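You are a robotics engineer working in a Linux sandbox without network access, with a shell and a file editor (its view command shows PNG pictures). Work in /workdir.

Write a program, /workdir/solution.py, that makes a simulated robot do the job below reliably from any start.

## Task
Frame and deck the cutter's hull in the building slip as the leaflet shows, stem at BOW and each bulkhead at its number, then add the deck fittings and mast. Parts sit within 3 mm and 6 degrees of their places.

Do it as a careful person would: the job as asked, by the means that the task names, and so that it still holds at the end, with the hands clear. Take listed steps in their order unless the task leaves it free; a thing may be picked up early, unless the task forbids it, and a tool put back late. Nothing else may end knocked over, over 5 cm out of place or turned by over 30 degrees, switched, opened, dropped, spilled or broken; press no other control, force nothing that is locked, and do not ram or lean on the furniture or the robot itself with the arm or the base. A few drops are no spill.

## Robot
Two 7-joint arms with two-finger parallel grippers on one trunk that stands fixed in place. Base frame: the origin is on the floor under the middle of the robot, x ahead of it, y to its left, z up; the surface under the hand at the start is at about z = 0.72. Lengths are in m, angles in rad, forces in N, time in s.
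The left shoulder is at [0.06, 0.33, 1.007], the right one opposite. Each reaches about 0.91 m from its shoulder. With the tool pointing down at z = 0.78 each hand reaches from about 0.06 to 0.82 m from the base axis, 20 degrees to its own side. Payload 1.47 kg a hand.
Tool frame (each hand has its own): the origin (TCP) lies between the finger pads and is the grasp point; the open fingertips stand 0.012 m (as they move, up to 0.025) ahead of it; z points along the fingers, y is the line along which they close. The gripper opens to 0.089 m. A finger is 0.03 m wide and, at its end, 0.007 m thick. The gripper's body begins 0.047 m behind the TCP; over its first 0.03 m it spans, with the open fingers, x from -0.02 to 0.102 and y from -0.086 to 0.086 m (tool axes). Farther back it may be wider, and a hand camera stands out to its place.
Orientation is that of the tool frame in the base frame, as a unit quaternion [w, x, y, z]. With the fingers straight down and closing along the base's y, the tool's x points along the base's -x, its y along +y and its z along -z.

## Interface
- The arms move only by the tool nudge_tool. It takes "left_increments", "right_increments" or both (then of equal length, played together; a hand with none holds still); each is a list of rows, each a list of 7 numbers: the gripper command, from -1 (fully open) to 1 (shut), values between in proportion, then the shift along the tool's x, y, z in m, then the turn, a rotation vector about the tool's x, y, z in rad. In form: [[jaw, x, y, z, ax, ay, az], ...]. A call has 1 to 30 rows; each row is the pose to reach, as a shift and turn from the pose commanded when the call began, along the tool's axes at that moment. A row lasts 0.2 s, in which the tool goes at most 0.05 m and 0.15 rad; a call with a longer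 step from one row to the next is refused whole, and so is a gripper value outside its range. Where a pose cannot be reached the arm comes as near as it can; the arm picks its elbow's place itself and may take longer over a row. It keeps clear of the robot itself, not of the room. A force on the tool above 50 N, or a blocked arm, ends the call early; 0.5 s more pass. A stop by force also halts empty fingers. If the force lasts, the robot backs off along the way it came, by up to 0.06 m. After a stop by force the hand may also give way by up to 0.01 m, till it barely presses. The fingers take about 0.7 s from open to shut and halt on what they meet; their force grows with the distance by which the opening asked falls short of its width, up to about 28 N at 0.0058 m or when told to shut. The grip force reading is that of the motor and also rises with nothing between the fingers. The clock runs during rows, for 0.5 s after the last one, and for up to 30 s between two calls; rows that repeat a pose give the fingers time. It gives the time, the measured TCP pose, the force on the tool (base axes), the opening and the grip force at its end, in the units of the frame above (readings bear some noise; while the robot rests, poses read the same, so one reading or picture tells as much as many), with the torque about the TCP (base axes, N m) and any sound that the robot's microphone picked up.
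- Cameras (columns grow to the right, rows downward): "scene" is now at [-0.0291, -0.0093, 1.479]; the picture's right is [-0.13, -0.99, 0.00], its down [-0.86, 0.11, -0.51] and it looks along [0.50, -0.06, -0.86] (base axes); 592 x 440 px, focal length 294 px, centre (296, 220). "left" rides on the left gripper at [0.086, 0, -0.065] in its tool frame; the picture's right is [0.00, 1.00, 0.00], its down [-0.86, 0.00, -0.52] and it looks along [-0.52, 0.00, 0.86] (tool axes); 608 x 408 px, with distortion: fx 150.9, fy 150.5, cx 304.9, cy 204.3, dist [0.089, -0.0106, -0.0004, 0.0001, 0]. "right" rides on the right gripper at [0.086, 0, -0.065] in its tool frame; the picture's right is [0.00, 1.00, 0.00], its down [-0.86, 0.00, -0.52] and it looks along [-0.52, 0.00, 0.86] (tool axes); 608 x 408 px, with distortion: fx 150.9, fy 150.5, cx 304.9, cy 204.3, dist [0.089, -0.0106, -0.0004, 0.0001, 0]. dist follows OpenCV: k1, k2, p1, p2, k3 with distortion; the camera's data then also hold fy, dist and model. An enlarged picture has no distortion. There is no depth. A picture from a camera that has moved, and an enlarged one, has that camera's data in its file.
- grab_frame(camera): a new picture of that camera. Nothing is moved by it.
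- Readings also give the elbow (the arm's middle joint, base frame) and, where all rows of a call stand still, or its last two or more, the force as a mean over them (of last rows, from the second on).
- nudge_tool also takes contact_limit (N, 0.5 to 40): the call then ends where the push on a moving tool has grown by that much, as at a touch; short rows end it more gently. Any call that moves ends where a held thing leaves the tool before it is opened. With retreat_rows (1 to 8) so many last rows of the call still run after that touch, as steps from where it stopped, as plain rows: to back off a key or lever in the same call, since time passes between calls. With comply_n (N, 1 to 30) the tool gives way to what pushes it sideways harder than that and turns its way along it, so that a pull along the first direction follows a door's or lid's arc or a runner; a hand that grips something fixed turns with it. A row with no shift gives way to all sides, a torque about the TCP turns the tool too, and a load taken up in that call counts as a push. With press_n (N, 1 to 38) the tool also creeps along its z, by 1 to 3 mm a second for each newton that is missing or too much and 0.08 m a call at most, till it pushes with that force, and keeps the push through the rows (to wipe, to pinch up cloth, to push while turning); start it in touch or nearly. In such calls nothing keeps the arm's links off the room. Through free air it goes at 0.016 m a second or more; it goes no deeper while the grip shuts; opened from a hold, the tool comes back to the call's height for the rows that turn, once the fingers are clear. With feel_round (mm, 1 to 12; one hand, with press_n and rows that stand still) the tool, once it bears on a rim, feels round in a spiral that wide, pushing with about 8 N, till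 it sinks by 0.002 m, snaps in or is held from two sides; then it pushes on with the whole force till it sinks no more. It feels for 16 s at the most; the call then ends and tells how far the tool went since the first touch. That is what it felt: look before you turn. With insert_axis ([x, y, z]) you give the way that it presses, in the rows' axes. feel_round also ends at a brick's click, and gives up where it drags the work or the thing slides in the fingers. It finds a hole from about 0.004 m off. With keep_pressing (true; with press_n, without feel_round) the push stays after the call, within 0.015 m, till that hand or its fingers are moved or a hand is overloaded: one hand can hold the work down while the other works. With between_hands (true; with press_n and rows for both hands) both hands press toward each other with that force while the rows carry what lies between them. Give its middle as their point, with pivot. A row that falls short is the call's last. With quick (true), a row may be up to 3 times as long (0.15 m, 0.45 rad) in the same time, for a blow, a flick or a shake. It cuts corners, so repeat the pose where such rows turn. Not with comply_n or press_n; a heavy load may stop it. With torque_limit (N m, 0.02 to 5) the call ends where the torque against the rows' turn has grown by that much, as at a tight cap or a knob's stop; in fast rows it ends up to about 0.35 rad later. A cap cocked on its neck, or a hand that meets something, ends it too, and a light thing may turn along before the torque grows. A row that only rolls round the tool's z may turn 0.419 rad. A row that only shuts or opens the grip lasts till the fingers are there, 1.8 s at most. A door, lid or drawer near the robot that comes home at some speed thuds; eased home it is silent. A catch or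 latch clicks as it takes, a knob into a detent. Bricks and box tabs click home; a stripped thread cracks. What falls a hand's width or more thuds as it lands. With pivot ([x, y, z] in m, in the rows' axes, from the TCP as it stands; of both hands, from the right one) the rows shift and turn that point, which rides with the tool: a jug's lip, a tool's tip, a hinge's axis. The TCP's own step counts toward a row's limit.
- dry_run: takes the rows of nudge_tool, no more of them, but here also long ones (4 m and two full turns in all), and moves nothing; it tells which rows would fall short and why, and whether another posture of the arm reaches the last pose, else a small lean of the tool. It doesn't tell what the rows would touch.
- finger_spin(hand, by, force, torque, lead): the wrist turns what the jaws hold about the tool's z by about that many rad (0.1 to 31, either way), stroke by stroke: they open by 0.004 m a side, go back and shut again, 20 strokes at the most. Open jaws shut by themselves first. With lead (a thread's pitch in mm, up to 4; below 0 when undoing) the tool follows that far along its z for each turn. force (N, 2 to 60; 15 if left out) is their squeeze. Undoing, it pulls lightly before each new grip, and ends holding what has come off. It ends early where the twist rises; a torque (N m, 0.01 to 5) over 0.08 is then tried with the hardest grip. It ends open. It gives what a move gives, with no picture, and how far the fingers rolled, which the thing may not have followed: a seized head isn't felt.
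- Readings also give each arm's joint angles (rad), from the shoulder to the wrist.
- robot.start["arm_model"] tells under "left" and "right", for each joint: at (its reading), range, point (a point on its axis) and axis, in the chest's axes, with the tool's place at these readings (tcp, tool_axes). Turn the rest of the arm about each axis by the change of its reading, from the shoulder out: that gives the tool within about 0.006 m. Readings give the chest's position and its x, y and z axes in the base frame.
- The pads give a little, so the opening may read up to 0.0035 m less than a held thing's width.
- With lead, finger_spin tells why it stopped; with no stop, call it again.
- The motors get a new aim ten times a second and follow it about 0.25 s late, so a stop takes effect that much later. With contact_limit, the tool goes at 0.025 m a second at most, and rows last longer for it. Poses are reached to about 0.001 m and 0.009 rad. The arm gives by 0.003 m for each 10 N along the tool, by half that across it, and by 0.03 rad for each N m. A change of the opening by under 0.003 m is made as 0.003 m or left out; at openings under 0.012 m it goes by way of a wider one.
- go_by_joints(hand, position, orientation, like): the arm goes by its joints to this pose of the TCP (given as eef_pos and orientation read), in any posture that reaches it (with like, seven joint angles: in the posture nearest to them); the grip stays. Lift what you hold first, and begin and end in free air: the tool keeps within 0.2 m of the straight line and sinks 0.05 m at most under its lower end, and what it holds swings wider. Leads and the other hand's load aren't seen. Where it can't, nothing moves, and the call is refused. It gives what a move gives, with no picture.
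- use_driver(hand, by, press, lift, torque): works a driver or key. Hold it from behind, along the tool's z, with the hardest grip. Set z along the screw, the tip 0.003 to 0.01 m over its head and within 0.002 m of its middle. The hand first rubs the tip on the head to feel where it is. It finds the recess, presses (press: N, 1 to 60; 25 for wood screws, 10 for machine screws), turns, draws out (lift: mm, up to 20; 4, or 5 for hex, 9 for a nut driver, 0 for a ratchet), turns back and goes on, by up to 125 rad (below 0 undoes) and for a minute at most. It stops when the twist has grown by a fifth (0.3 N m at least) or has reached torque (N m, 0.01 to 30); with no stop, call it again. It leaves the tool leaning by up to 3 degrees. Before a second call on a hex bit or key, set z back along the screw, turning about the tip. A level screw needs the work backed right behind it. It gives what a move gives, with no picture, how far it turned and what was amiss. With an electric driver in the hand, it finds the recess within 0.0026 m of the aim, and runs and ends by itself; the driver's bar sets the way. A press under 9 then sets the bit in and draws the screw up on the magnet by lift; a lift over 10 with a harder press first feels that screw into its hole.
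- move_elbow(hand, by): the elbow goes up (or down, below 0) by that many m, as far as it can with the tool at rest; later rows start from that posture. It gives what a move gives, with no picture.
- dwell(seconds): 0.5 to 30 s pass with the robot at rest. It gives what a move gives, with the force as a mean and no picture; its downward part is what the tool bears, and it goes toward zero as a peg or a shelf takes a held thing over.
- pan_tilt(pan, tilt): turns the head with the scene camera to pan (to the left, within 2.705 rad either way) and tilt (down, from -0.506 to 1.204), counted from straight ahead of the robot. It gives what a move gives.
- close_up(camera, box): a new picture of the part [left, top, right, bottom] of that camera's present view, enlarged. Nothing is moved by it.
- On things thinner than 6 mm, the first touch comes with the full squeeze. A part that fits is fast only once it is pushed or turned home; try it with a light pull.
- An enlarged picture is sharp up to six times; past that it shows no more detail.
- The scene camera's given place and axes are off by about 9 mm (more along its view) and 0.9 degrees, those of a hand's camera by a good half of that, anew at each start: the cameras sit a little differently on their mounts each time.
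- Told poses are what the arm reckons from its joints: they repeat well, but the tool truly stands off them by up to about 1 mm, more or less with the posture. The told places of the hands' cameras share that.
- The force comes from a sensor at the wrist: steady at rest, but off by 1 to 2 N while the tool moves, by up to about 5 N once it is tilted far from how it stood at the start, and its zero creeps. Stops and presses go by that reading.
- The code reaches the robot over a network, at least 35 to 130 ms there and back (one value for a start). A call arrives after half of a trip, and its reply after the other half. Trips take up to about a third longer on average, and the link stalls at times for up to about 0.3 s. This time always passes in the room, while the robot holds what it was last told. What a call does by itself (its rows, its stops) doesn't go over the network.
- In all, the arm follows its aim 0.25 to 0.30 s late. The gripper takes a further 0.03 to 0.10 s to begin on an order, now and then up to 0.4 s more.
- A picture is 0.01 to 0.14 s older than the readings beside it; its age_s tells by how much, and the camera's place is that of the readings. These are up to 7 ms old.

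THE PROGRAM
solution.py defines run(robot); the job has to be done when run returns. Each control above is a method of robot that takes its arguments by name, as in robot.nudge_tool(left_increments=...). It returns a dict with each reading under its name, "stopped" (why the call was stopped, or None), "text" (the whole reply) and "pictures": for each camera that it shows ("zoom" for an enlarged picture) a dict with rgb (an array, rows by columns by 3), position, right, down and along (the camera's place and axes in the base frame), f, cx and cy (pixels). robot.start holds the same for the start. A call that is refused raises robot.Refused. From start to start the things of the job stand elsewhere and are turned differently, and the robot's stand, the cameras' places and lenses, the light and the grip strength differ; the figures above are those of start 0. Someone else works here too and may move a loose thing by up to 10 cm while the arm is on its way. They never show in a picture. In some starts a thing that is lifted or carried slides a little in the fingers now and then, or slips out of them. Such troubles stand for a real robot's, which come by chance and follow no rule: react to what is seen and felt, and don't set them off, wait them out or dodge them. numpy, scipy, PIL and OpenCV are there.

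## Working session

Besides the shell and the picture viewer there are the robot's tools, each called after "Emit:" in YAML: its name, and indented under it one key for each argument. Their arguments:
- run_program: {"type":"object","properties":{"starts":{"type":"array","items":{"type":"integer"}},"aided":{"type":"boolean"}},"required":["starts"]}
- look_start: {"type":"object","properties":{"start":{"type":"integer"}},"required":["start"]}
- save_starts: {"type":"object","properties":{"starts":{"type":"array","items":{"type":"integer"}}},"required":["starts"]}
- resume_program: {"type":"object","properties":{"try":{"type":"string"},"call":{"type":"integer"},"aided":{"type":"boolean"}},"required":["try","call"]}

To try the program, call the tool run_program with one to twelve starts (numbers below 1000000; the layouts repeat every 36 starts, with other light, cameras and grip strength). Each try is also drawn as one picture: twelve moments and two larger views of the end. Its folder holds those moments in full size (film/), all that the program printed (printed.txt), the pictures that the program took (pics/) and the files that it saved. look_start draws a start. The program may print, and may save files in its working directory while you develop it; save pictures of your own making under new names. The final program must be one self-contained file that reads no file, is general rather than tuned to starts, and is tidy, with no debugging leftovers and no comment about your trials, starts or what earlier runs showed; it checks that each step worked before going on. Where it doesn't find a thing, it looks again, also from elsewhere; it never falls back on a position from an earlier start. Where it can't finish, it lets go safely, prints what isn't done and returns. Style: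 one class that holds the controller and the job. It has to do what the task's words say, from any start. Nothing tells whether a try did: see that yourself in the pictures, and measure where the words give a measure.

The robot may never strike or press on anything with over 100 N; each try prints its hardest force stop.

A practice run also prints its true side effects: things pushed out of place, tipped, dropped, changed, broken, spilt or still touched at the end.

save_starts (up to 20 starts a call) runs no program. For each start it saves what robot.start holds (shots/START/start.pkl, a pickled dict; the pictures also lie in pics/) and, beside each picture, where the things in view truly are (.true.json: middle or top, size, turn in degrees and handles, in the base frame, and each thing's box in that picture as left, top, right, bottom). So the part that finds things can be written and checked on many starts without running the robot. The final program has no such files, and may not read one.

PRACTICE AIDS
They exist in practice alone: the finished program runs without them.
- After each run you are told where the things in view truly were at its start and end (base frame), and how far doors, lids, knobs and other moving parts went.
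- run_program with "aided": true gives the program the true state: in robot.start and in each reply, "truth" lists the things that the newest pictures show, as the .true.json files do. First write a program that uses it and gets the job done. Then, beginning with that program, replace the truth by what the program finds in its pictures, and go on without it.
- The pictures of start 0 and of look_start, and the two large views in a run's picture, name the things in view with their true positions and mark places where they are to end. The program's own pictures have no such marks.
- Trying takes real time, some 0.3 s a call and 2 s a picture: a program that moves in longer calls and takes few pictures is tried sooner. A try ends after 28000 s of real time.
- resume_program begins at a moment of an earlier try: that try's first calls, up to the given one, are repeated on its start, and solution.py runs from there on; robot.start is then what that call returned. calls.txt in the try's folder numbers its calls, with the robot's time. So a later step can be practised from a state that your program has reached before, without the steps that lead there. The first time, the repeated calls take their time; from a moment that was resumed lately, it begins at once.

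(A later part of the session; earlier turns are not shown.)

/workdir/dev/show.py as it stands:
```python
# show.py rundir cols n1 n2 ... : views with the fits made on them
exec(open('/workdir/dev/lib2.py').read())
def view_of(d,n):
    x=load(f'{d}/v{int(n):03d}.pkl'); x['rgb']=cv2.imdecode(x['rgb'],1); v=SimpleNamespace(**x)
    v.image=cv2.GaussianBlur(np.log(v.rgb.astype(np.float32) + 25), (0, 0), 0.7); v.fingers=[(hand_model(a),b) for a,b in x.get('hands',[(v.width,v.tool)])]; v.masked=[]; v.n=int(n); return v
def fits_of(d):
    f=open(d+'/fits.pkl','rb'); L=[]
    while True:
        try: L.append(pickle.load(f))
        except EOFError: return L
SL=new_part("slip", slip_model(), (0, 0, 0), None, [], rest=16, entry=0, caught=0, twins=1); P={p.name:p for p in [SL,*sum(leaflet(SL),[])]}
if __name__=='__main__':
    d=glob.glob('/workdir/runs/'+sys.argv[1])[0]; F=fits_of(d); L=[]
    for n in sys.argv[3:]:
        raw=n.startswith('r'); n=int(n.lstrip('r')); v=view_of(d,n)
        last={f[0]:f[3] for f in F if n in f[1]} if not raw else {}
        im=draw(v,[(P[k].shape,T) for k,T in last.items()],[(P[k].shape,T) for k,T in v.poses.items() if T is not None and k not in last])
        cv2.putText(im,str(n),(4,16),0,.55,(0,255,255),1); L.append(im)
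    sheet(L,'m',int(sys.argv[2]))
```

```bash
cd /workdir && cat src/f_plan.py src/g_hand.py
```

```text
    # ------------------------------------------------------------ planning

    def berths(self, part):
        """The poses in which a part may end, reckoned from the part that it goes onto."""
        twins = part.twins if part.kind in ("fitting", "mast") else part.twins[:1]
        return [inv(part.base.place) @ part.place @ twin for twin in twins]

    def costs(self, part, T, rise):
        """What it costs each hand (rows) to have a part at a pose by each of its holds (columns)."""
        corners = apply(T, part.shape.corners)
        floor = np.clip(corners[:, 2].min(), TABLE, MAT)
        stands = np.vstack([np.zeros((1, 3))] + [points for name, points in self.racks.items() if name != part.name])
        cloud, stands = (points[np.all((points > corners.min(0) - 0.25) & (points < corners.max(0) + 0.25), 1)]
                         for points in (self.cloud(part), stands))
        costs = np.full((2, len(part.holds)), np.inf)
        for k, hold in enumerate(part.holds):
            tool = T @ hold.pose
            lowest = lowest_of_hand(tool, hold.opening)
            if tool[2, 2] < -0.45 and lowest > floor + 0.001:
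                free = min(room(P, hold.opening, cloud, 0.004) for P in (tool, backed_off(tool, 0.03)))
                if free > 0.0003:
                    crowding = 500 * (0.004 - free) + 100 * (0.003 - room(tool, hold.opening, stands, 0.003))
                    costs[:, k] = [strain(hand, tool, rise) + crowding + 1.5 * (lowest < MAT + 0.0005)
                                   for hand in SHOULDERS]
        return costs

    def routes(self, part):
        """Ways to bring a part to a berth, each as the hands and holds in turn, with the berth.
        Those in which it changes hands come last."""
        hands, holds, berths = list(SHOULDERS), part.holds, self.berths(part)
        own = np.array([hold.cost + sum(2.0 if other is hold else 0.7 * (other.family == hold.family)
                                        for other in part.setbacks) for hold in holds])
        picks = self.costs(part, part.pose, part.lift) + own + [[0.2 * (hand != self.busy)] for hand in hands]
        puts = np.array([self.costs(part, part.base.pose @ berth, part.entry + 0.01) for berth in berths])
        homes, puts = puts.argmin(0), puts.min(0)

        def route(*grips):
            return [(hands[side], holds[k]) for side, k in grips], berths[homes[grips[-1]]]

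        def partner(hold, costs):
            others = (k for k, in cheapest(costs) if hold.pose[:3, 2] @ holds[k].pose[:3, 2] < 0.55)
            return next((k for k in islice(others, 40) if go_together(hold, holds[k])), None)

        for grip in cheapest(picks + puts, 12):
            yield route(grip)
        puts, relays = puts + own, []
        for side, k in cheapest(puts)[:120]:
            first = partner(holds[k], picks[1 - side])
            if first is not None:
                relays.append((picks[1 - side, first] + puts[side, k], (1 - side, first), (side, k)))
        for _, *grips in sorted(relays):
            yield route(*grips)
        relays = []
        for (k,), side in product(cheapest(own)[:200], (0, 1)):
            first, last = partner(holds[k], picks[side]), partner(holds[k], puts[side])
            if first is not None and last is not None:
                relays.append((picks[side, first] + own[k] + puts[side, last], (side, first), (1 - side, k), (side, last)))
        for _, *grips in sorted(relays):
            yield route(*grips)

    def plan(self, part):
        """The easiest route for a part whose ends the robot itself reckons to be in reach."""
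        beyond = []
        for grips, berth in self.routes(part):
            (taker, first), (putter, last) = grips[0], grips[-1]
            ends = [(putter, part.base.pose @ berth @ last.pose), (taker, part.pose @ first.pose)]
            if not any(hand == other and np.all(np.array(gap(T, P)) < (0.02, 0.1))
                       for hand, T in ends for other, P in beyond):
                for hand, T in ends:
                    self.clear_for(hand)
                    if not self.can_reach(hand, T):
                        beyond.append((hand, T))
                        break
                else:
                    return grips, berth
        raise Setback(f"there is no way to take the {part.name}")

    def meet(self, hand, hold):
        """Bring the load to a pose low over the mat at which a hand can take it over by a hold."""
        self.clear_for(self.load.hand)
        load, cloud = self.load, self.cloud(self.load.part)
        grips = {load.hand: (inv(load.held), load.hold.opening), hand: (hold.pose, hold.opening)}
        left, right = (grips[side][0] for side in SHOULDERS)
        across, down = right[:3, 2] - left[:3, 2], right[:3, 2] + left[:3, 2] + 0.01 * left[:3, 0]
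        level = pose(rotation=Rotation.align_vectors([(0, 1, 0), -UP], unit(np.array([across, down])), [np.inf, 1])[0].as_matrix())
        level = level @ pose(-(left + right)[:3, 3] / 2)
        spot = pose((self.slip.pose[0, 3] - 0.09, self.slip.pose[1, 3] / 3, MAT + 0.14))
        meetings = [spot @ turn(z=yaw) @ turn(x=tip) @ turn(y=roll * DEG) @ level
                    for yaw in (0, -0.35, 0.35) for tip in (0, -0.3, 0.3) for roll in range(0, 360, 20)]
        costs = np.array([sum(strain(side, T @ tool) for side, (tool, _) in grips.items()) for T in meetings])
        for k, in cheapest(costs)[:12]:
            T = raised(meetings[k], -0.08)
            while (not self.passes(load.hand, T @ inv(load.held), cloud)
                   or apply(T, load.part.shape.corners)[:, 2].min() < MAT + 0.04
                   or any(room(T @ tool, OPEN, cloud) < 0.02 or lowest_of_hand(T @ tool, opening) < MAT + 0.04
                          for tool, opening in grips.values())):
                T = raised(T, 0.01)
            if self.can_reach(load.hand, T @ inv(load.held)):
                self.travel(load.hand, T @ inv(load.held))
                if self.can_reach(hand, withdrawn(T @ hold.pose, 0.075), T @ hold.pose):
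                    return
        raise Setback(f"the hands cannot meet with the {load.part.name}")

    # ------------------------------------------------------------ handling

    def around(self, shape, T, tool, reach=0.11):
        """Corners of a part, drawn in to within a reach of a tool pose."""
        return np.clip(apply(T, shape.corners), tool[:3, 3] - reach, tool[:3, 3] + reach)

    def seize(self, part, hand, hold, away):
        """Close a hand on a part, coming straight from a pose away from it. Gives the part as the hand's load."""
        pick = part.pose @ hold.pose
        start = away(pick, gap(self.aim[hand], pick)[0])
        self.opening[hand] = hold.opening
        self.move(hand, start, step=0.01)
        self.settle(hand)
        there = self.creep(hand, pick, 6, 0.004) < 0.003
        if there:
            self.grip(hand, 0)
        if not there or not max(0.003, hold.width - 0.004) < self.width(hand) < hold.width + 0.003:
            self.grip(hand, hold.opening)
            self.creep(hand, start, 12, 0.005)
            raise Setback(f"the fingers did not {'close on' if there else 'get to'} the {part.name}")
        slide = to_vector(inv(self.tool(hand)) @ pick) * (1, 0, 1, 0, 1, 0)
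        return SimpleNamespace(part=part, hand=hand, hold=hold, width=self.width(hand), source=self.aim[hand],
                               held=from_vector(slide) @ inv(hold.pose))

    def take(self, part, hand, hold):
        pick = part.pose @ hold.pose
        views = self.look_twice(hand, backed_off(pick, 0.05), self.around(part.shape, part.pose, pick))
        found = self.refit(part, views, loosely(part.shape, 2))
        part.sure = False
        if found.worst < (0.45 if part.haunts else 0.55):
            raise Setback(f"the {part.name} is not where it was")
        part.pose = found.pose
        part.haunts.append(part.pose)
        self.load = self.seize(part, hand, hold, backed_off)
        self.creep(hand, raised(self.aim[hand], part.lift), 12, 0.005)

    def hand_over(self, hand, hold):
        """Have a hand take the load over from the other one."""
        load, part = self.load, self.load.part
        self.meet(hand, hold)
        self.open_up(hand)
        self.travel(hand, withdrawn(part.pose @ hold.pose, 0.075), alone=False)
        views = [self.picture(side, self.around(part.shape, part.pose, self.tool(side) @ shift(z=ahead)), 0.015)
                 for side, ahead in ((hand, 0.075), (load.hand, 0))]
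        found = best([self.refit(part, views, (slide, 1, slide, 2, 1.5 * slide, 1.5), pivot=inv(load.held))
                      for slide in (1.5, 5)])
        part.pose, load.held = found.pose, inv(self.tool(load.hand)) @ found.pose
        self.load = self.seize(part, hand, hold, withdrawn)
        lowest = min(apply(part.pose, part.shape.corners)[:, 2].min(), lowest_of_hand(self.aim[hand], hold.opening))
        self.load.source = raised(self.aim[hand], MAT + 0.002 - lowest)
        try:
            self.grip(load.hand, load.hold.opening)
        finally:
            self.move(load.hand, withdrawn(self.aim[load.hand], 0.07), step=0.008)

    def sight_base(self, part, views, guess, doubt=None, pivot=None):
        """Where the part that another goes onto stands in some views, by its own edges and, unless they
        have play, by those of the parts on it. The hull may lean in the slip."""
        base = part.base
        members = [base] + [other for other in self.parts if other.done and other.base is base and part.kind != "frame"]
        shape = joined([(member.shape, (member.place - base.place)[:3, 3]) for member in members])
        if doubt is None:
            doubt, pivot = loosely(shape, 1) * (1, 1, 1, 0, 1, 1) + (0, 0, 0, 1.2, 0, 0), inv(base.place)
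        return fit(views, shape, guess, doubt, self.bodies(*members), pivot)

    def post_lookout(self, hand, T):
        """Bring the other hand to where its camera sees the face of the plate that a hand holds at a pose."""
        other, posts, cloud = OTHER[hand], [], self.cloud()
        target = T[:3, 3] - 0.03 * UP
        for azimuth in np.arange(0, 360, 15) * DEG:
            away = np.array([np.cos(azimuth), np.sin(azimuth), 0])
            facing = abs(away @ T[:3, 1])
            for distance, swing in product((0.36, 0.42, 0.5), (0, -0.5, 0.5)):
                post = pointing_down((0, 0, 0), azimuth + swing) @ turn(y=-25 * DEG)
                post[:3, 3] = target + distance * (0.82 * away + 0.57 * UP) - post[:3, :3] @ MOUNT[:3, 3]
                side = (post[1, 3] - T[1, 3]) * np.sign(SHOULDERS[other][1])
                if facing > 0.3 and side > 0.1 and ease(other, post) > 0.03 and room(post, OPEN, cloud) > 0.018:
                    posts.append((facing - 2 * distance - 0.2 * abs(swing) + min(side, 0.2), len(posts), post))
        for _, _, post in sorted(posts, reverse=True)[:8]:
            if self.can_reach(other, post):
                self.opening[other] = OPEN
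                return self.travel(other, post, alone=False)

    def line_up(self, hand, berth):
        """Hover over a berth, and see where it is and how the part sits in the fingers.
        Gives the tool pose at which the part is home."""
        load, part, origin = self.load, self.load.part, self.load.part.base.pose
        for _ in range(4):
            goal = origin @ berth
            T = goal @ inv(load.held)
            points = np.vstack([self.around(part.shape, P, T) for P in (part.pose, goal)])
            views = [self.picture(hand, points, 0.012)]
            origin = self.sight_base(part, views, origin).pose
            if OTHER[hand] not in self.parked:
                points = np.vstack([apply(P, part.shape.corners) for P in (part.pose, goal)])
                views.append(self.picture(OTHER[hand], np.r_[points, points - 0.04 * UP], 0.015))
                seen = self.sight_base(part, views[1:], origin, (1.5, 1.5, 1.5, 0.2, 0.2, 0.2), berth)
                views[1].camera = origin @ inv(seen.pose) @ views[1].camera
            guess = views[0].tool @ load.held
            found = best([self.refit(part, views, (slide, 0.3, slide, 0.7, 1.5 * slide, 1), guess, pivot=inv(load.held))
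                          for slide in (1, 5)])
            load.held, part.pose = inv(views[0].tool) @ found.pose, found.pose
            T = origin @ berth @ inv(load.held)
            hover = raised(T, part.entry + 0.005)
            distance, angle = gap(hover, self.aim[hand])
            self.move(hand, raised(hover, max(0, self.aim[hand][2, 3] - hover[2, 3])), hover, step=0.01)
            self.settle(hand)
            if distance < 0.004 and angle < 2 * DEG:
                break
        return T

    def lower(self, hand, T, caught):
        """Feel a part down to a tool pose. Where it meets something, it gives way to a push from the side,
        or else tries a little to each side. Tells whether the part is down, or caught in its berth."""
        rest, lowest = self.force(hand), np.inf
        offset = np.zeros(3)
        for _ in range(30):
            left = self.creep(hand, raised(pose(offset) @ T, 0.0007), 4)
            push = (self.force(hand) - rest) * (1, 1, 0)
            pushed = np.linalg.norm(push) > 1.2 and np.linalg.norm(offset) < 0.003
            if left < 0.002 or lowest - 0.001 < left < caught and not pushed:
                return True
            if pushed:
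                offset = offset + push / SIDE_STIFFNESS + 0.0002 * unit(push)
            if left < lowest - 0.001:
                lowest, centre, steps = left, offset, dithers()
            if not pushed and left > caught:
                step = next(steps, None)
                if step is None:
                    break
                offset = centre + self.slip.pose[:3, :3] @ step
            self.move(hand, raised(self.aim[hand], 0.002), raised(pose(offset) @ T, left + 0.003), step=0.002)
        return left < caught

    def put(self, hand, berth):
        part = self.load.part
        T = part.base.pose @ berth @ inv(self.load.held)
        self.travel(hand, raised(T, part.entry + 0.005 + sag(self.load)))
        self.post_lookout(hand, raised(T, part.entry))
        for _ in range(3):
            T = self.line_up(hand, berth)
            if self.lower(hand, T, part.caught):
                return self.release()
            self.move(hand, raised(self.aim[hand], part.entry + 0.005 - (self.aim[hand] - T)[2, 3]), step=0.005)
        raise Setback(f"the {part.name} does not go in")

    def release(self):
        load, self.load = self.load, None
        self.grip(load.hand, load.hold.opening)
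        self.move(load.hand, backed_off(self.aim[load.hand], 0.05), step=0.008)

    def set_down(self):
        """Put the load back, or on the mat below where it changed hands."""
        hand, source = self.load.hand, self.load.source
        self.travel(hand, self.clear_over(hand, raised(source, self.load.part.lift)))
        self.creep(hand, source, 5, 0.004)
        self.release()

    def check(self, part, hand, berth):
        """See whether a part that was let go sits in its berth."""
        goal = part.base.pose @ berth
        over = raised(self.aim[hand], 0.2 * np.ptp(part.shape.corners[:, 0]))
        views = self.look_twice(hand, over, self.around(part.shape, goal, self.aim[hand], 0.2))
        seen = self.sight_base(part, views, part.base.pose).pose @ berth
        found = self.refit(part, views, loosely(part.shape, 1.5), seen)
        miss = to_vector(inv(seen) @ found.pose)
        miss[2] = max(miss[2], 0)
        part.sure = found.worst > 0.5
        part.done = part.sure and np.linalg.norm(miss[:3]) < 0.0024 and np.linalg.norm(miss[3:]) < 3.5 * DEG
        part.pose = goal if part.done else found.pose

    def true_up(self):
        """See whether the hull stands upright in the slip; if it leans, right it by the stem head."""
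        keel, deck = self.parts[0], self.parts[-1].base
        hand, hold = min(product(SHOULDERS, stem_holds()), key=lambda grip: strain(grip[0], keel.pose @ grip[1].pose))
        pick = keel.pose @ hold.pose
        for _ in range(4):
            views = self.look_twice(hand, raised(pick, 0.12), self.around(self.slip.shape, self.slip.pose, pick, 0.15))
            slip = self.refit(self.slip, views, loosely(self.slip.shape, 1)).pose
            found = self.refit(deck, views, (1, 2, 1, 1.2, 0.3, 0.3), slip @ deck.place)
            if abs((inv(slip) @ found.pose)[1, 3]) < 0.0015:
                return
            self.opening[hand] = hold.opening
            self.move(hand, raised(pick, 0.04), step=0.01)
            if self.creep(hand, pick, 6, 0.004) < 0.003:
                self.grip(hand, 0)
                self.grip(hand, hold.opening)
            self.move(hand, raised(pick, 0.04), step=0.008)
        raise Setback("the hull leans in the slip")

    # ------------------------------------------------------------ the job

    def install(self, part):
        """Make one try at fitting a part."""
        grips = []
        try:
            if self.load:
                self.set_down()
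            for other in self.parts:
                if not other.sure and (other is part or other.haunts):
                    self.find(other)
            for hand in SHOULDERS:
                if hand != self.busy or self.wound_up(hand):
                    self.park(hand)
            grips, berth = self.plan(part)
            self.take(part, *grips[0])
            for hand, hold in grips[1:]:
                self.hand_over(hand, hold)
            self.put(grips[-1][0], berth)
            self.check(part, grips[-1][0], berth)
        except (Setback, self.robot.Refused) as setback:
            print(f"Setback: {setback}.")
        part.setbacks += [hold for _, hold in grips]

    def complete(self, step):
        """Fit the parts of one step of the leaflet. One that fails twice running waits for the others."""
        for part in 4 * step:
            for _ in range(2):
                if not part.done:
                    self.install(part)
        if not all(part.done for part in step):
            raise Setback("a part could not be fitted")

    def stand_clear(self):
        """Put down what is held, and take both hands away."""
        for _ in range(3):
            with suppress(Setback, self.robot.Refused):
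                if self.load:
                    self.set_down()
                for hand in SHOULDERS:
                    self.park(hand)

    def build(self):
        try:
            self.prepare()
            for step in self.steps:
                self.complete(step)
            self.true_up()
            print("The hull is framed, decked and fitted out.")
        except (Setback, self.robot.Refused) as setback:
            print(f"Stopped: {setback}. Not fitted: {[part.name for part in self.parts if not part.done]}")
        finally:
            self.stand_clear()


def run(robot):
    Shipwright(robot).build()
```

```bash
cd /workdir && cat src/b_kit.py
```

```text
# ---------------------------------------------------------------- the kit (mm; x to the bow, z up)

SLOTS = {number: 198.0 - 38 * number for number in range(1, 10)}
SECTIONS = {1: (62, 1.7), 2: (84, 2.03), 3: (100, 2.42), 4: (110, 2.89), 5: (114, 3.27),
            6: (106, 2.59), 7: (96, 2.08), 8: (88, 1.63), 9: (76, 1.38)}  # beam and fullness
TRANSOM_SLOT = -170.0
SHEER = 70.0
DECK = 75.0
MAST_AT = 65.0
TABLE = 0.72
MAT = TABLE + 0.009
EASEL = np.array([(x, 185 + 105 * s, 290 * s - 25) for x in range(-200, 231, 6) for s in np.linspace(0, 1, 50)]) * MM


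def slip_model():
    rail = [(2.75, 0), (17.9, 0), (17.9, 2), (7.05, 2), (7.05, 13.4), (4.25, 13.4), (2.75, 10.3)]
    solids = [box(-197, 213, -44.9, 44.9, -13.5, 0, "white"),
              prism("y", [(180.5, 0), (190, 0), (190, 9), (183, 9), (180.5, 5.8)], -7, 7),
              prism("y", [(-180.5, 0), (-188, 0), (-188, 13.2), (-183, 13.2), (-180.5, 10)], -7, 7)]
    for side in (1, -1):
        solids.append(prism("x", [(side * y, z) for y, z in rail], -175, 175))
        solids += [prism("z", circle(x, side * 13, 2.85, 12), 2, 3.4) for x in (-163, -49, 65, 141)]
    return model(solids)


def notch(middle, half, top, floor, chamfer):
    """The corners of a slot with a chamfered mouth, from its positive side to its negative one."""
    lip = top - np.sign(top - floor) * chamfer
    return [(middle + half + chamfer, top), (middle + half, lip), (middle + half, floor),
            (middle - half, floor), (middle - half, lip), (middle - half - chamfer, top)]


def keel_model():
    outline = [(-180, SHEER), (-180, 0), (180, 0), (180, 11), (190, 22.2), (202, 48.2), (206, 82), (197, 82),
               (197, SHEER)]
    for x in [*SLOTS.values(), TRANSOM_SLOT]:
        outline += notch(x, 2.77, SHEER, 44, 1.2)
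    step = rectangle(MAST_AT - 5.35, MAST_AT + 5.35, -5.35, 5.35)
    return model([prism("y", outline, -2.5, 2.5, "ply", "red"),
                  box(MAST_AT - 9, MAST_AT + 9, -9, 9, 36.2, SHEER, "red", holes=[step]),
                  *[prism("z", circle(x, 0, 2), SHEER, 78, edges=()) for x in (-158, -44, -19, 180)]])


def frame_model(beam, fullness, colour="ply", notched=True):
    """A bulkhead or the transom. Its origin is the middle of its top edge."""
    depths = np.array([54, 52, 49, 45, 40, 34, 27, 19, 10, 0])
    side = 8 + (beam / 2 - 8) * (1 - (depths / 54) ** fullness) ** 0.85
    half = [(0, -26), (2.85, -26), (2.85, -52.8), (4.05, -54), *zip(side, -depths)]
    half += notch(20, 3.3, 0, -10.1, 1) if notched else []
    return model([prism("x", mirrored(half), -2.5, 2.5, colour, "red")])


def deck_model(stations, holes, openings):
    """A deck from its half breadths, round holes and openings. Its origin is on the middle of its top."""
    middle = (stations[0][0] + stations[-1][0]) / 2
    outline = [(x - middle, y) for y, x in mirrored([(y, x) for x, y in stations])]
    loops = [circle(x - middle, 0, radius, 16) for x, radius in holes]
    loops += [rectangle(x - middle - a, x - middle + a, -b, b) for x, a, b in openings]
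    return model([prism("z", outline, -5, 0, "ply", "red", holes=loops)])


def aft_deck_model():
    return deck_model([(-173, 33), (-144, 38), (-106, 44), (-68, 48.3), (-30.3, 53)], [(-158, 2.25), (-44, 2.25)],
                      [(-120, 14.15, 13.15), (-72, 17.15, 16.15)])


def fore_deck_model():
    return deck_model([(-29.7, 53), (8, 57), (46, 55), (84, 50), (122, 42), (160, 31), (180, 19.2), (194.2, 6)],
                      [(-19, 2.25), (180, 2.25), (MAST_AT, 5.4)], [(14, 22.15, 19.15), (132, 8.15, 20.15)])


def block(half_length, half_breadth, low, high, colour=None):
    return box(-half_length, half_length, -half_breadth, half_breadth, low, high, colour)


def plug(half_length, half_breadth):
    """The chamfered foot of a fitting."""
    outline = rectangle(-half_length, half_length, -half_breadth, half_breadth)
    return [prism("z", outline, -3.7, 0, "ply"),
            prism("z", outline, -4.7, -3.7, "ply", flare=1 - 1 / np.array([half_length, half_breadth]))]


def windlass_model():
    return model([*plug(8, 20), block(10.9, 22.9, 0, 2.9, "red"),
                  box(-4.9, 4.9, 17, 22.9, 2.9, 21.8, "red"), box(-4.9, 4.9, -22.9, -17, 2.9, 21.8, "red"),
                  prism("y", circle(0, 13, 6, 8), -17, 17, "red", edges=())])


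def grating_model():
    holes = [np.c_[rectangle(x - 1.4, x + 1.4, y - 1.4, y + 1.4), np.full(4, 11.2)]
             for x in range(-18, 19, 6) for y in range(-15, 16, 6)]
    return model([*plug(22, 19), block(24.8, 21.8, 0, 9.6), block(23, 20, 9.6, 11.2, "yellow")],
                 [(corners, UP, "yellow") for corners in holes])


def companion_model():
    return model([*plug(17, 16), block(19.8, 18.75, 0, 17.2, "red"), block(20.85, 19.85, 17.2, 19.2, "red")])


def skylight_model():
    panes = [np.array(rectangle(x - 4.1, x + 4.1, side * 3, side * 13.4)) for x in (-10, 0, 10) for side in (1, -1)]
    return model([*plug(14, 13), prism("x", mirrored([(0, 17.15), (16, 11.05), (16, 0)]), -17, 17, "white")],
                 [(np.c_[pane, 17.2 - 0.381 * np.abs(pane[:, 1])],
                   unit(np.array([0, 0.381 * np.sign(pane[0, 1]), 1])), "pane") for pane in panes])


def stringer_model():
    return model([block(165, 3, -10, 0, "red")])


def mast_model():
    return model([prism("z", circle(0, 0, 5.03), 0, 88, "yellow", edges=["side"]),
                  prism("z", circle(0, 0, 4.12), 88, 136.3, "yellow", edges=["side"], flare=1.22),
                  prism("z", circle(0, 0, 4.12), 136.3, 157.5)])


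# ---------------------------------------------------------------- the robot's build

SHOULDERS = {"left": np.array([0.06, 0.33, 1.007]), "right": np.array([0.06, -0.33, 1.007])}
OTHER = {"left": "right", "right": "left"}
OPEN = 0.0887
CEILING = 1.06
SIDE_STIFFNESS = 6000
MOUNT = pose((0.086, 0, -0.065), Rotation.from_matrix([[0, -0.8564, -0.5163], [1, 0, 0],
                                                       [0, -0.5163, 0.8564]]).as_matrix())


def fingertip(opening):
    """How far the fingertips stand ahead of the TCP: they swing on 55 mm links."""
    return np.sqrt(0.055 ** 2 - (0.0355 - (OPEN - opening) / 2) ** 2) - 0.030


@cache
def hand_boxes(opening):
    """A hand as boxes in its tool frame, each a low and a high corner: a finger from its tip on,
    the body, the wrist, the camera, and the other finger."""
    inner, tip = opening / 2 / MM, fingertip(opening) / MM
    finger = np.array([((-half, inner, tip - end), (half, inner + thickness, tip - start))
                       for half, thickness, start, end in ((15.5, 7, 0, 42), (9, 14, 10, 25), (9, 20, 25, 40),
                                                           (15, 30, 40, 57), (15, 53, 57, 100))])
    trunk = [((-27, -53, -80), (27, 53, -45)), ((-58, -55, -270), (45, 55, -80)), ((35, -16, -125), (109, 16, -62))]
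    return np.r_[finger, trunk, np.sort(finger * (1, -1, 1), axis=1)] * MM


@cache
def hand_points(opening, count=5):
    steps = np.array(list(product(np.linspace(0, 1, count), repeat=3)))
    return np.vstack([low + steps * (high - low) for low, high in hand_boxes(opening)])


def hand_model(opening):
    """What of a hand may hide something from a camera."""
    boxes = np.delete(hand_boxes(opening + 0.002), 7, 0) / MM + np.array([[-1], [1]]) * (1.5, 0.9, 1.5)
    return SimpleNamespace(solids=[box(*corners.T.ravel()) for corners in boxes])


def pointing_down(position, azimuth):
    """The tool pose with the fingers straight down and the hand's camera toward an azimuth."""
    return pose(position) @ turn(z=azimuth) @ turn(x=np.pi)


def azimuth_of(T):
    return np.arctan2(T[1, 0] + T[0, 1], T[0, 0] - T[1, 1])


def wrap(angle):
    return (angle + np.pi) % (2 * np.pi) - np.pi


def heading(hand, position):
    return np.arctan2(*(position - SHOULDERS[hand])[1::-1])


def wrist_angles(hand, T):
    """About how far the last three joints are from straight at a tool pose, with the elbow up."""
    forearm = unit(apply(T, (0, 0, -0.247)) - SHOULDERS[hand] - 0.3 * UP)
    x, y, z = forearm @ T[:3, :3]
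    sideways = forearm[0] * T[1, 2] - forearm[1] * T[0, 2]
    return np.arctan2(sideways, z * forearm[2] - T[2, 2]), np.arctan2(np.hypot(x, y), z), np.arctan2(y, x)


def wrist_turn(hand, T):
    return wrist_angles(hand, T)[2]


def stretch(hand, T):
    """The distance from shoulder to wrist at a tool pose."""
    shoulder = apply(inv(T), SHOULDERS[hand])
    return np.hypot(np.hypot(*shoulder[:2]) - 0.076, shoulder[2] + 0.247)


def ease(hand, T):
    """The room (m) that an arm has left to its limits at a tool pose; below 0 it cannot get there."""
    span = stretch(hand, T)
    roll, bend, twist = np.abs(wrist_angles(hand, T))
    return min(0.645 - span, span - 0.11, 0.15 * min(2.3 - roll, bend - 0.15, 2.2 - bend, 2.85 - twist))


def strain(hand, T, rise=0.0):
    """What it costs an arm to hold its tool at a pose and up to a height over it."""
    lean = np.pi - tilt_of(T)
    slack = min(ease(hand, T), ease(hand, raised(T, rise)))
    if slack < 0:
        return np.inf
    return lean + 2 * lean ** 2 + 50 * max(0, 0.04 - slack) + 0.1 * abs(wrist_turn(hand, T))


def within_reach(hand, T):
    """A tool pose, shifted toward or away from the shoulder as far as the arm needs."""
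    outward = unit((T[:3, 3] - SHOULDERS[hand]) * (1, 1, 0))
    for _ in range(60):
        span = stretch(hand, T)
        if 0.17 < span < 0.625:
            break
        T = pose(0.01 * np.sign(0.4 - span) * outward) @ T
    return T


def parking(hand):
    return pointing_down((0.36, 1.4 * SHOULDERS[hand][1], 1.03), 0)


def raised(T, height):
    return shift(z=height) @ T


def backed_off(T, distance):
    """A tool pose moved upward in the plane of its pads."""
    return pose(distance * unit(UP - T[2, 1] * T[:3, 1])) @ T


def withdrawn(T, distance):
    return T @ shift(z=-distance)


def lowest_of_hand(T, opening):
    return np.min(hand_points(opening, 2) @ T[2, :3]) + T[2, 3]


def room(T, opening, points, most=0.02):
    """How far the nearest of some points is from a hand, up to a most."""
    points = apply(inv(T), points[points @ T[:3, 2] < T[:3, 3] @ T[:3, 2] + fingertip(opening) + most])
    points[:, 1] = np.abs(points[:, 1])
    x, y, z = points[np.maximum(np.abs(points[:, 0]), points[:, 1]) < 0.11 + most].T
    return min(np.max([low[0] - x, x - high[0], low[1] - y, y - high[1], low[2] - z, z - high[2]], 0).min(initial=most)
               for low, high in hand_boxes(opening)[:8])


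def roomy(T, cloud):
    """The nearest pose over a tool pose at which the fingers can open and shut freely."""
    while min(room(T, opening, cloud) for opening in (0, OPEN / 2, OPEN)) < 0.012:
        T = raised(T, 0.01)
    return T


def line(hand, start, goal, step=0.04, twist=0.13):
    """Tool poses along a straight line; the wrist turns the way round that its range allows."""
    tilts = [unit(np.cross(T[:3, 2], UP)) * (np.pi - tilt_of(T)) for T in (start, goal)]
    turns = [wrist_turn(hand, T) for T in (start, goal)]
    if gap(start, goal)[1] < 0.3:
        turns[1] = turns[0] + wrap(turns[1] - turns[0])
    path, done, stride = [start], 0.0, 1 / (gap(start, goal)[0] // step + 1)
    while done < 0.99999:
        for s in np.minimum(done + stride * 0.85 ** np.arange(60), 1):
            T = pose((start + s * (goal - start))[:3, 3]) @ turn(*tilts[0] + s * (tilts[1] - tilts[0])) @ turn(x=np.pi)
            T = T @ turn(z=wrist_turn(hand, T) - turns[0] - s * (turns[1] - turns[0]))
            if gap(path[-1], T)[1] <= twist:
                break
        path, done = path + [T], s
    return path[1:]


# ---------------------------------------------------------------- the parts and how to hold them

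def holds(centre, azimuth, width, gape, depths, leans=(0,), sides=(0,), cost=0.0, edgewise=False):
    """Ways to hold a part at a point (mm), with the hand's camera toward an azimuth (degrees) or opposite;
    edgewise, they are turned so that the fingers close along its z. The fingers come wider
    than the part by gape, and their tips go past the point by one of the depths."""
    base = pose(np.multiply(centre, MM)) @ turn(x=edgewise * np.pi / 2)
    return [SimpleNamespace(pose=base @ pointing_down((0, 0, 0), (azimuth + flip) * DEG) @ turn(y=lean * DEG)
                            @ shift(x=side * MM, z=depth * MM - fingertip(width * MM)),
                            width=width * MM, opening=(width + gape) * MM, cost=cost + 0.4 * rank + 0.1 * abs(side),
                            family=(*centre, azimuth))
            for flip in (0, 180) for lean in leans for rank, depth in enumerate(depths) for side in sides]


def go_together(one, other):
    """Whether two hands can have a part by two holds at once."""
    return all(room(withdrawn(a.pose, back), wide, apply(b.pose, hand_points(b.width, 7)), 0.003) > 0.0025
               and room(b.pose, b.width, apply(withdrawn(a.pose, back), hand_points(wide, 7)), 0.003) > 0.0025
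               for back, open_ in ((0, True), (0, False), (0.015, True))
               for a, b in ((one, other), (other, one)) for wide in [a.opening if open_ else a.width])


def new_part(name, shape, place, base, ways, rest, entry=0, caught=0, lift=30, twins=2, kind=None):
    """A part of the kit (mm). It goes to a place in the hull, on a base part. Rest is its height over the mat as it
    comes, and lift how far to raise it from there. It goes in from entry above its place, and cannot miss any
    more from caught above it. It looks alike in so many twins about its z."""
    return SimpleNamespace(name=name, kind=kind or name, shape=shape, place=pose(np.multiply(place, MM)), base=base,
                           holds=[way for way in ways if room(way.pose, way.opening, shape.skin[::7], 0.001) > 0.0005],
                           rest=rest * MM, entry=entry * MM, caught=caught * MM, lift=lift * MM,
                           twins=[turn(z=2 * np.pi * k / twins) for k in range(twins)],
                           pose=None, sure=False, done=False, racked=kind != "fitting", haunts=[], setbacks=[])


def keel_part(slip):
    ways = [way for x in (10, -35, 110) for way in holds((x, 0, 58), 0, 5, 20, (16,), (0, -15, 15), cost=abs(x) / 50)]
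    ways += [way for x in (27, -87, 103)
             for way in holds((x, 0, 35), 0, SHEER, 10, (6, 1.5), (0, 180), cost=abs(x) / 50, edgewise=True)]
    return new_part("keel", keel_model(), (0, 0, 0), slip, ways, rest=0, entry=20, caught=6, lift=40, twins=1)


def stem_holds():
    return holds((213, 0, 70), 0, 5, 20, (8,), (0, -15, 15, -30, 30))


def frame_parts(keel):
    ways = holds((0, 0, -27), 0, 54, 9, (6, 1.5, 0.3), (90, -90), (0, -6, 6), edgewise=True)
    for side in (1, -1):
        ways += holds((0, side * 26, -8), 90, 5, 11, (12, 6), (0, -15, 15, -30, 30, -45, 45, -90, 90))
        ways += holds((0, side * 31, -8), 90, 5, 11, (12,), (0, -15, 15, -30, 30), cost=1.0)
        ways += holds((0, side * 14, -36), 90, 5, 11, (10,), range(90, 271, 30), cost=1.0)
    frames = [(f"bulkhead {number}", frame_model(*SECTIONS[number]), x) for number, x in SLOTS.items()]
    frames.append(("transom", frame_model(66, 1.15, "red", notched=False), TRANSOM_SLOT))
    return [new_part(name, shape, (x, 0, SHEER), keel, ways, rest=54, entry=60, caught=20, lift=60, kind="frame")
            for name, shape, x in frames]


def stringer_parts(keel):
    ways = []
    for x in 19.5 + 38 * np.arange(-4, 4):
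        ways += holds((x, 0, -3), 0, 6, 7, (3, 1.5), cost=abs(x) / 100)
        ways += holds((x, 0, 0), 0, 6, 7, (3.5,), (-18, 18), (-3.5, 3.5), cost=abs(x) / 100)
        ways += holds((x, 0, -5), 0, 10, 9, (2, 0.8), (0, 180), cost=abs(x) / 100, edgewise=True)
    return [new_part(name, stringer_model(), (7.5, y, SHEER), keel, ways, rest=18, entry=15, caught=7, kind="stringer")
            for name, y in (("port stringer", 20), ("starboard stringer", -20))]


def deck_parts(keel):
    """Decks are held by the strip between an opening and the edge."""
    decks = []
    for name, shape, x, strip, y, width, gape in (("aft deck", aft_deck_model(), -101.65, 29.65, 32.9, 33.5, 7),
                                                  ("fore deck", fore_deck_model(), 82.25, -68.25, 38.1, 37.85, 8)):
        ways = [way for side in (1, -1) for way in holds((strip, side * y, -2), 0, width, gape, (2,))]
        ways += holds((0, 0, -2.5), 0, 5, 14, (-26,), (0, 180), cost=1.0, edgewise=True)
        decks.append(new_part(name, shape, (x, 0, DECK), keel, ways, rest=17, entry=14, caught=3, twins=1, kind="deck"))
    return decks


def fitting_parts(aft, fore):
    """Fittings are held by their sides or their ends, at one height from above and at another from below."""
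    fittings = []
    for name, shape, x, deck, heights, breadth, length in (
            ("windlass", windlass_model(), 132, fore, (12, 8), 45.8, 21.8),
            ("grating", grating_model(), 14, fore, (11, 0), 43.6, 49.6),
            ("skylight", skylight_model(), -120, aft, (11, 1), 32, 34),
            ("companion", companion_model(), -72, aft, (15, 6), 39.7, 41.7)):
        ways = []
        for height, leans in zip(heights, (range(-90, 91, 15), range(105, 256, 15))):
            ways += holds((0, 0, height), 0, breadth, 14, (8, 5, 2), leans, (0, -8, 8))
            if name == "windlass":
                leans = [lean for lean in leans if abs(lean) >= 60]
            ways += holds((0, 0, height), 90, length, 14, (8, 5, 2), leans, (0, -8, 8), cost=0.3)
        if name == "windlass":
            ways += holds((0, 0, 12), 90, 13, 14, (8, 5), (0, -15, 15), cost=2.0)
        fittings.append(new_part(name, shape, (x, 0, DECK), deck, ways, rest=4.7, entry=10, caught=2.5, kind="fitting"))
    return fittings


def mast_part(fore):
    ways = [way for azimuth in range(0, 180, 45)
            for way in holds((0, 0, 147), azimuth, 8.2, 16, (9,), (0, -15, 15, -30, 30))]
    for height, width in ((75, 10), (105, 9.7), (45, 10)):
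        ways += holds((0, 0, height), 0, width, 14, (6, 2.8), (90, -90, 60, -60), cost=1.0 + abs(height - 75) / 50)
    return new_part("mast", mast_model(), (MAST_AT, 0, 41.7), fore, ways, rest=1.5, entry=42, caught=20, lift=35, twins=8)


def leaflet(slip):
    """The parts, in the steps in which they are to be fitted."""
    keel = keel_part(slip)
    frames, decks = frame_parts(keel), deck_parts(keel)
    return [[keel], frames[:-1], frames[-1:], stringer_parts(keel), decks, fitting_parts(*decks), [mast_part(decks[1])]]


def attitudes(part):
    """The likeliest ways in which a part rests at first, each with the height of its origin over the mat."""
    ways = [(np.eye(4), part.rest)]
    if part.kind == "fitting":
        for attitude in (turn(x=20 * DEG), turn(y=100 * DEG), turn(x=90 * DEG)):
            ways.append((attitude, -apply(attitude, part.shape.corners)[:, 2].min() - 0.006))
    return ways


def rolled(part, angle):
    """A turn of a part about its length."""
    middle = part.shape.corners[:, 2].min() / 2
    return shift(z=middle) @ turn(x=angle) @ shift(z=-middle)


def look_alikes(part):
    """Turns of a part after which it looks nearly, but not quite, the same."""
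    return [np.eye(4)] + {"fitting": [turn(z=np.pi / 2)], "stringer": [rolled(part, np.pi / 2)],
                          "keel": [turn(z=np.pi)], "deck": [turn(z=np.pi)]}.get(part.kind, [])


def nearest_twin(part, T, like):
    """Of the poses in which a part looks the same, the one nearest to another. A leaning mast has its y level."""
    if part.kind == "mast" and tilt_of(T) > 0.2:
        return pose(T[:3, 3]) @ turn(z=np.arctan2(T[1, 2], T[0, 2])) @ turn(y=tilt_of(T))
    if part.kind in ("stringer", "deck") and T[2, 2] < 0:
        T = T @ rolled(part, np.pi)
    return min((T @ twin for twin in part.twins), key=lambda other: gap(other, like)[1])


def cheapest(costs, limit=30):
    """The indices of the costs under a limit, from the least on."""
    return [tuple(k) for k in np.argwhere(costs < limit)[np.argsort(costs[costs < limit], kind="stable")]]


def dithers():
    """Small steps to all sides, in widening rings."""
    ring = np.array([(0, -1, 0), (0, 1, 0), (1, 0, 0), (-1, 0, 0), (1, -1, 0), (-1, 1, 0), (1, 1, 0), (-1, -1, 0)])
    return iter(np.r_[0.0008 * ring, 0.0016 * ring[:4]])


def sag(load):
    """How far an end of a held part may hang lower than it was last seen."""
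    return 0.005 + 0.2 * np.abs(apply(load.held, load.part.shape.corners)[:, 0]).max()
```

```bash
cd /workdir && cat dev/t42.py dev/t45.py dev/sub.py dev/log.py; ls runs | tail -5
```

```text
exec(open('/workdir/dev/mock.py').read().split("class Mock")[0])
exec(open('/workdir/dev/show.py').read().split("if __name__")[0])
class S(Shipwright):
    def overview(s): return s.V
    def examine(s,part,guess):
        T=s.true[part.name]; ok=T is None or np.linalg.norm((T-guess)[:2,3])<.03
        s.ex.append(part.name+('' if ok else '(x)'))
        if ok: s.settle_on(part,guess if T is None else T)
for n in sys.argv[2:]:
    d=f'runs/{sys.argv[1]}_start{n}'; st=load(sorted(glob.glob(d+'/state*.pkl'))[0]); s=S(Fake(st['aim'])); s.true={k:x['pose'] for k,x in st['parts'].items()}
    s.slip.pose=s.true['slip']; o=open(d+'/log.txt').read().count('fit slip')-2; s.V=[view_of(d,k+o) for k in range(17,25)]; s.ex=[]; t=time.process_time()
    for W in (s.V[:4],s.V[4:]):
        m=mat_tint(W)
        for v in W: v.maps=colour_maps(v,m)
    s.survey()
    bad=[p.name for p in s.parts if p.pose is None or s.true[p.name] is not None and p.kind!='stringer' and gap(p.pose,s.true[p.name])[0]>.004]
    print(n,mat_tint(s.V[:4]).round(2),mat_tint([view_of(d,1)]).round(2),m.round(2),s.ex,'bad',bad,'cpu %.0f'%(time.process_time()-t),flush=True)
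exec(open('/workdir/dev/t42.py').read().split("for n in sys.argv")[0])
class S2(S):
    def recognise(s,part,views):
        if part.kind=='frame': return Shipwright.recognise(s,part,views)
        G=s.sightings(part,views,attitudes(part)[:1])
        F=[best([s.refit(part, views, (5, 3, 2, 1, 1, 1), T @ way) for way in look_alikes(part)]) for T in G]
        print('   %-18s'%part.name,' | '.join('%s sh %.2f/%.2f n %d c %.2f'%((f.pose[:2,3]*1e3).round(),f.share,f.worst,f.count,colouring(views,part.shape,f.pose,s.bodies(part))) for f in sorted(F,key=lambda f:-f.share)[:3]))
        Shipwright.recognise(s,part,views)
exec("for n in sys.argv"+open('/workdir/dev/t42.py').read().split("for n in sys.argv")[1].replace('S(Fake','S2(Fake'))
def sub(f,a,b):
    s=open(f).read(); assert s.count(a)==1,(f,a,s.count(a)); open(f,'w').write(s.replace(a,b))
def cut(f,a,b,new):
    s=open(f).read(); assert s.count(a)==1,(f,a,s.count(a)); i=s.index(a); j=s.index(b,i+1) if b else len(s); open(f,'w').write(s[:i]+new+s[j:])
A,B,V,C,D,E,F,G=['/workdir/src/'+n+'.py' for n in 'a_geom b_kit c_vision c_with_scan d_arm e_job f_plan g_hand'.split()]; L='/workdir/dev/log.py'


# ---- development wrapper: logs and pictures
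import pickle, time, traceback, sys
np.set_printoptions(suppress=True, linewidth=200, precision=4, legacy='1.25')
def vs(T):
    v = to_vector(T); return '[%.2f %.2f %.2f | %.2f %.2f %.2f]' % (*(v[:3] * 1000), *np.degrees(v[3:]))
LOG = open('log.txt', 'w')
class Spy:
    """counts calls"""
    def __init__(s, robot): s._r = robot; s.n = 0; s.start = robot.start; s.Refused = robot.Refused; s.truth = None
    def __getattr__(s, name):
        f = getattr(s._r, name)
        def g(**k):
            s.n += 1; r = s.last = f(**k)
            if r.get('truth'): s.truth = r['truth']
            return r
        return g
class Logged(Shipwright):
    npic = 0
    def say(s, *a): print('%4d %6.1f' % (s.robot.n, s.state['time']), *a, file=LOG, flush=True)
    def follow(s, hand, path, **o):
        try:
            ok = Shipwright.follow(s, hand, path, **o)
        finally:
            st = s.state
            if st['stopped']: s.say('   STOP', hand, st['stopped'][:75], 'F', s.force(hand), 'w', s.width(hand))
            if 'sound' in st['text'] or 'thud' in st['text']: s.say('   TEXT', [l for l in st['text'].split('\n') if 'sound' in l or 'thud' in l])
        if not ok and not s.state['stopped']: s.say('   SHORT', hand, vs(inv(path[-1]) @ s.tool(hand)), vs(path[-1]), s.state[hand + '_joint angles'], [l for l in s.state['text'].split('\n') if 'row' in l or 'reach' in l])
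        return ok
    def picture(s, hand, points, margin=0.006):
        v = Shipwright.picture(s, hand, points, margin); s.npic += 1; v.n = s.npic; v.hand = hand; v.width = s.width(hand); v.items = []
        d = {k: x for k, x in vars(v).items() if k not in ('image', 'fingers', 'maps', 'items', 'masked')}
        d['rgb'] = cv2.imencode('.jpg', v.rgb, [1, 97, cv2.IMWRITE_JPEG_SAMPLING_FACTOR, cv2.IMWRITE_JPEG_SAMPLING_FACTOR_444])[1]
        d['poses'] = {p.name: p.pose for p in [s.slip, *s.parts]}; d['mat'] = s.mat.get(hand); d['hands'] = [(s.width(h), s.tool(h)) for h in SHOULDERS]
        pickle.dump(d, open('v%03d.pkl' % v.n, 'wb'))
        return v
    quiet = False
    def refit(s, part, views, doubt, guess=None, **more):
        g = part.pose if guess is None else guess
        f = Shipwright.refit(s, part, views, doubt, guess, **more)
        if not s.quiet:
            s.say('   fit', part.name, 'v%s' % [v.n for v in views], 'd', vs(inv(g) @ f.pose), 'sh %.2f/%.2f n %d' % (f.share, f.worst, f.count), 'sd', ' '.join('%.2f' % x for x in np.sqrt(np.diag(f.covariance)) / ([MM] * 3 + [DEG] * 3)))
            pickle.dump((part.name, [v.n for v in views], g, f.pose, doubt, more), FITS); FITS.flush()
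        return f
    def sight_base(s, part, views, guess, doubt=None, pivot=None):
        f = Shipwright.sight_base(s, part, views, guess, doubt, pivot)
        s.say('   base', part.base.name, 'v%s' % [v.n for v in views], 'd', vs(inv(guess) @ f.pose), 'sh %.2f/%.2f n %d' % (f.share, f.worst, f.count), 'sd', ' '.join('%.2f' % x for x in np.sqrt(np.diag(f.covariance)) / ([MM] * 3 + [DEG] * 3)))
        pickle.dump((part.base.name, [v.n for v in views], guess, f.pose, doubt, {'base_of': part.name}), FITS); FITS.flush(); return f
    def hush(s, f, *a):
        q, s.quiet = s.quiet, True
        try: return f(s, *a)
        finally: s.quiet = q
    def calibrate(s, hand): s.hush(Shipwright.calibrate, hand); s.say('calibrated', hand, vs(s.correction[hand]), vs(s.slip.pose))
    def recognise(s, part, views): s.hush(Shipwright.recognise, part, views)
    def settle_on(s, part, T): Shipwright.settle_on(s, part, T); s.say('found', part.name, vs(part.pose))
    def make_out(s, part, views, guesses):
        t = time.process_time(); F = s.hush(Shipwright.make_out, part, views, guesses); f = F[0]
        s.say('make_out', part.name, 'v%s' % [v.n for v in views], vs(f.pose), 'tilt %.0f sh %.2f/%.2f n %d col %.2f' % (np.degrees(tilt_of(f.pose)), f.share, f.worst, f.count, f.colouring), 'cpu %.0f' % (time.process_time() - t))
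        pickle.dump((part.name, [v.n for v in views], None, f.pose, None, {}), FITS); FITS.flush(); return F
    def can_reach(s, hand, *goals):
        r = Shipwright.can_reach(s, hand, *goals)
        if not r: s.say('   cannot reach', hand, vs(goals[-1]), 'ease %.3f' % ease(hand, goals[-1]), s.robot.last['text'][:260].replace('\n', ' '))
        return r
    def plan(s, part):
        t = time.process_time(); r = Shipwright.plan(s, part); grips, berth = r
        s.say('PLAN', part.name, *[h + ' ' + vs(o.pose) for h, o in grips], 'leans %.0f %.0f' % tuple(180 - np.degrees(tilt_of(T @ g[1].pose)) for T, g in ((part.pose, grips[0]), (part.base.pose @ berth, grips[-1]))), 'cpu %.1f' % (time.process_time() - t)); return r
    def meet(s, hand, hold):
        Shipwright.meet(s, hand, hold); T = s.load.part.pose; s.say('MEET', vs(T), 'leans %.0f %.0f' % tuple(180 - np.degrees(tilt_of(T @ P)) for P in (inv(s.load.held), hold.pose)))
    def seize(s, part, hand, hold, away):
        r = Shipwright.seize(s, part, hand, hold, away); s.say('   seized', part.name, hand, 'w %.1f' % (r.width * 1000), 'F', s.force(hand)); return r
    def creep(s, hand, goal, limit, step=0.002):
        r = Shipwright.creep(s, hand, goal, limit, step); s.say('   creep left %.2f' % (r * 1000), 'F', s.force(hand), 'w %.1f' % (s.width(hand) * 1000)); return r
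    def check(s, part, hand, berth):
        Shipwright.check(s, part, hand, berth); s.say('CHECK', part.name, part.done, vs(inv(part.base.pose @ berth) @ part.pose))
    def true_up(s): s.say('===== true up'); s.dump(); Shipwright.true_up(s)
    def install(s, part):
        s.say('=====', part.name, *[np.round(s.state[h + '_joint angles'], 1) for h in SHOULDERS]); s.load or s.dump(); Shipwright.install(s, part)
    def dump(s):
        keys = ('pose', 'sure', 'done', 'haunts')
        pickle.dump(dict(parts={p.name: {k: getattr(p, k) for k in keys} for p in [s.slip, *s.parts]}, **{k: getattr(s, k) for k in ('aim', 'opening', 'correction', 'mat', 'busy', 'racks', 'parked')}), open('state%04d.pkl' % s.robot.n, 'wb'))
    def restore(s, file):
        d = pickle.load(open(file, 'rb'))
        for p in [s.slip, *s.parts]: vars(p).update(d['parts'][p.name])
        del d['parts']; vars(s).update(d)
NOTES = []
FITS = open('fits.pkl', 'wb')
_print = print
def run(robot):
    global print
    w = Logged(Spy(robot))
    def print(*a, **k):
        if 'file' in k: return _print(*a, **k)
        w.say('!!', *a); NOTES.append(' '.join(map(str, a)))
    try: main(w)
    except Setback as e: print('GAVE UP', e)
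    except Exception: print(traceback.format_exc()[-500:])
    _print(' '.join(NOTES)[-600:]); _print('done', sum(p.done for p in w.parts), 'calls', w.robot.n, 'time', w.state['time'], 'cpu', round(time.process_time()))
def main(w): w.build()
def restore_text(s, text):
    import base64, zlib
    d = pickle.loads(zlib.decompress(base64.b64decode(text)))
    for p in [s.slip, *s.parts]: vars(p).update(d['parts'][p.name])
    del d['parts']; vars(s).update(d)
Logged.restore_text = restore_text
023_start3
023_start32
023_start35
023_start5
023_start9
```

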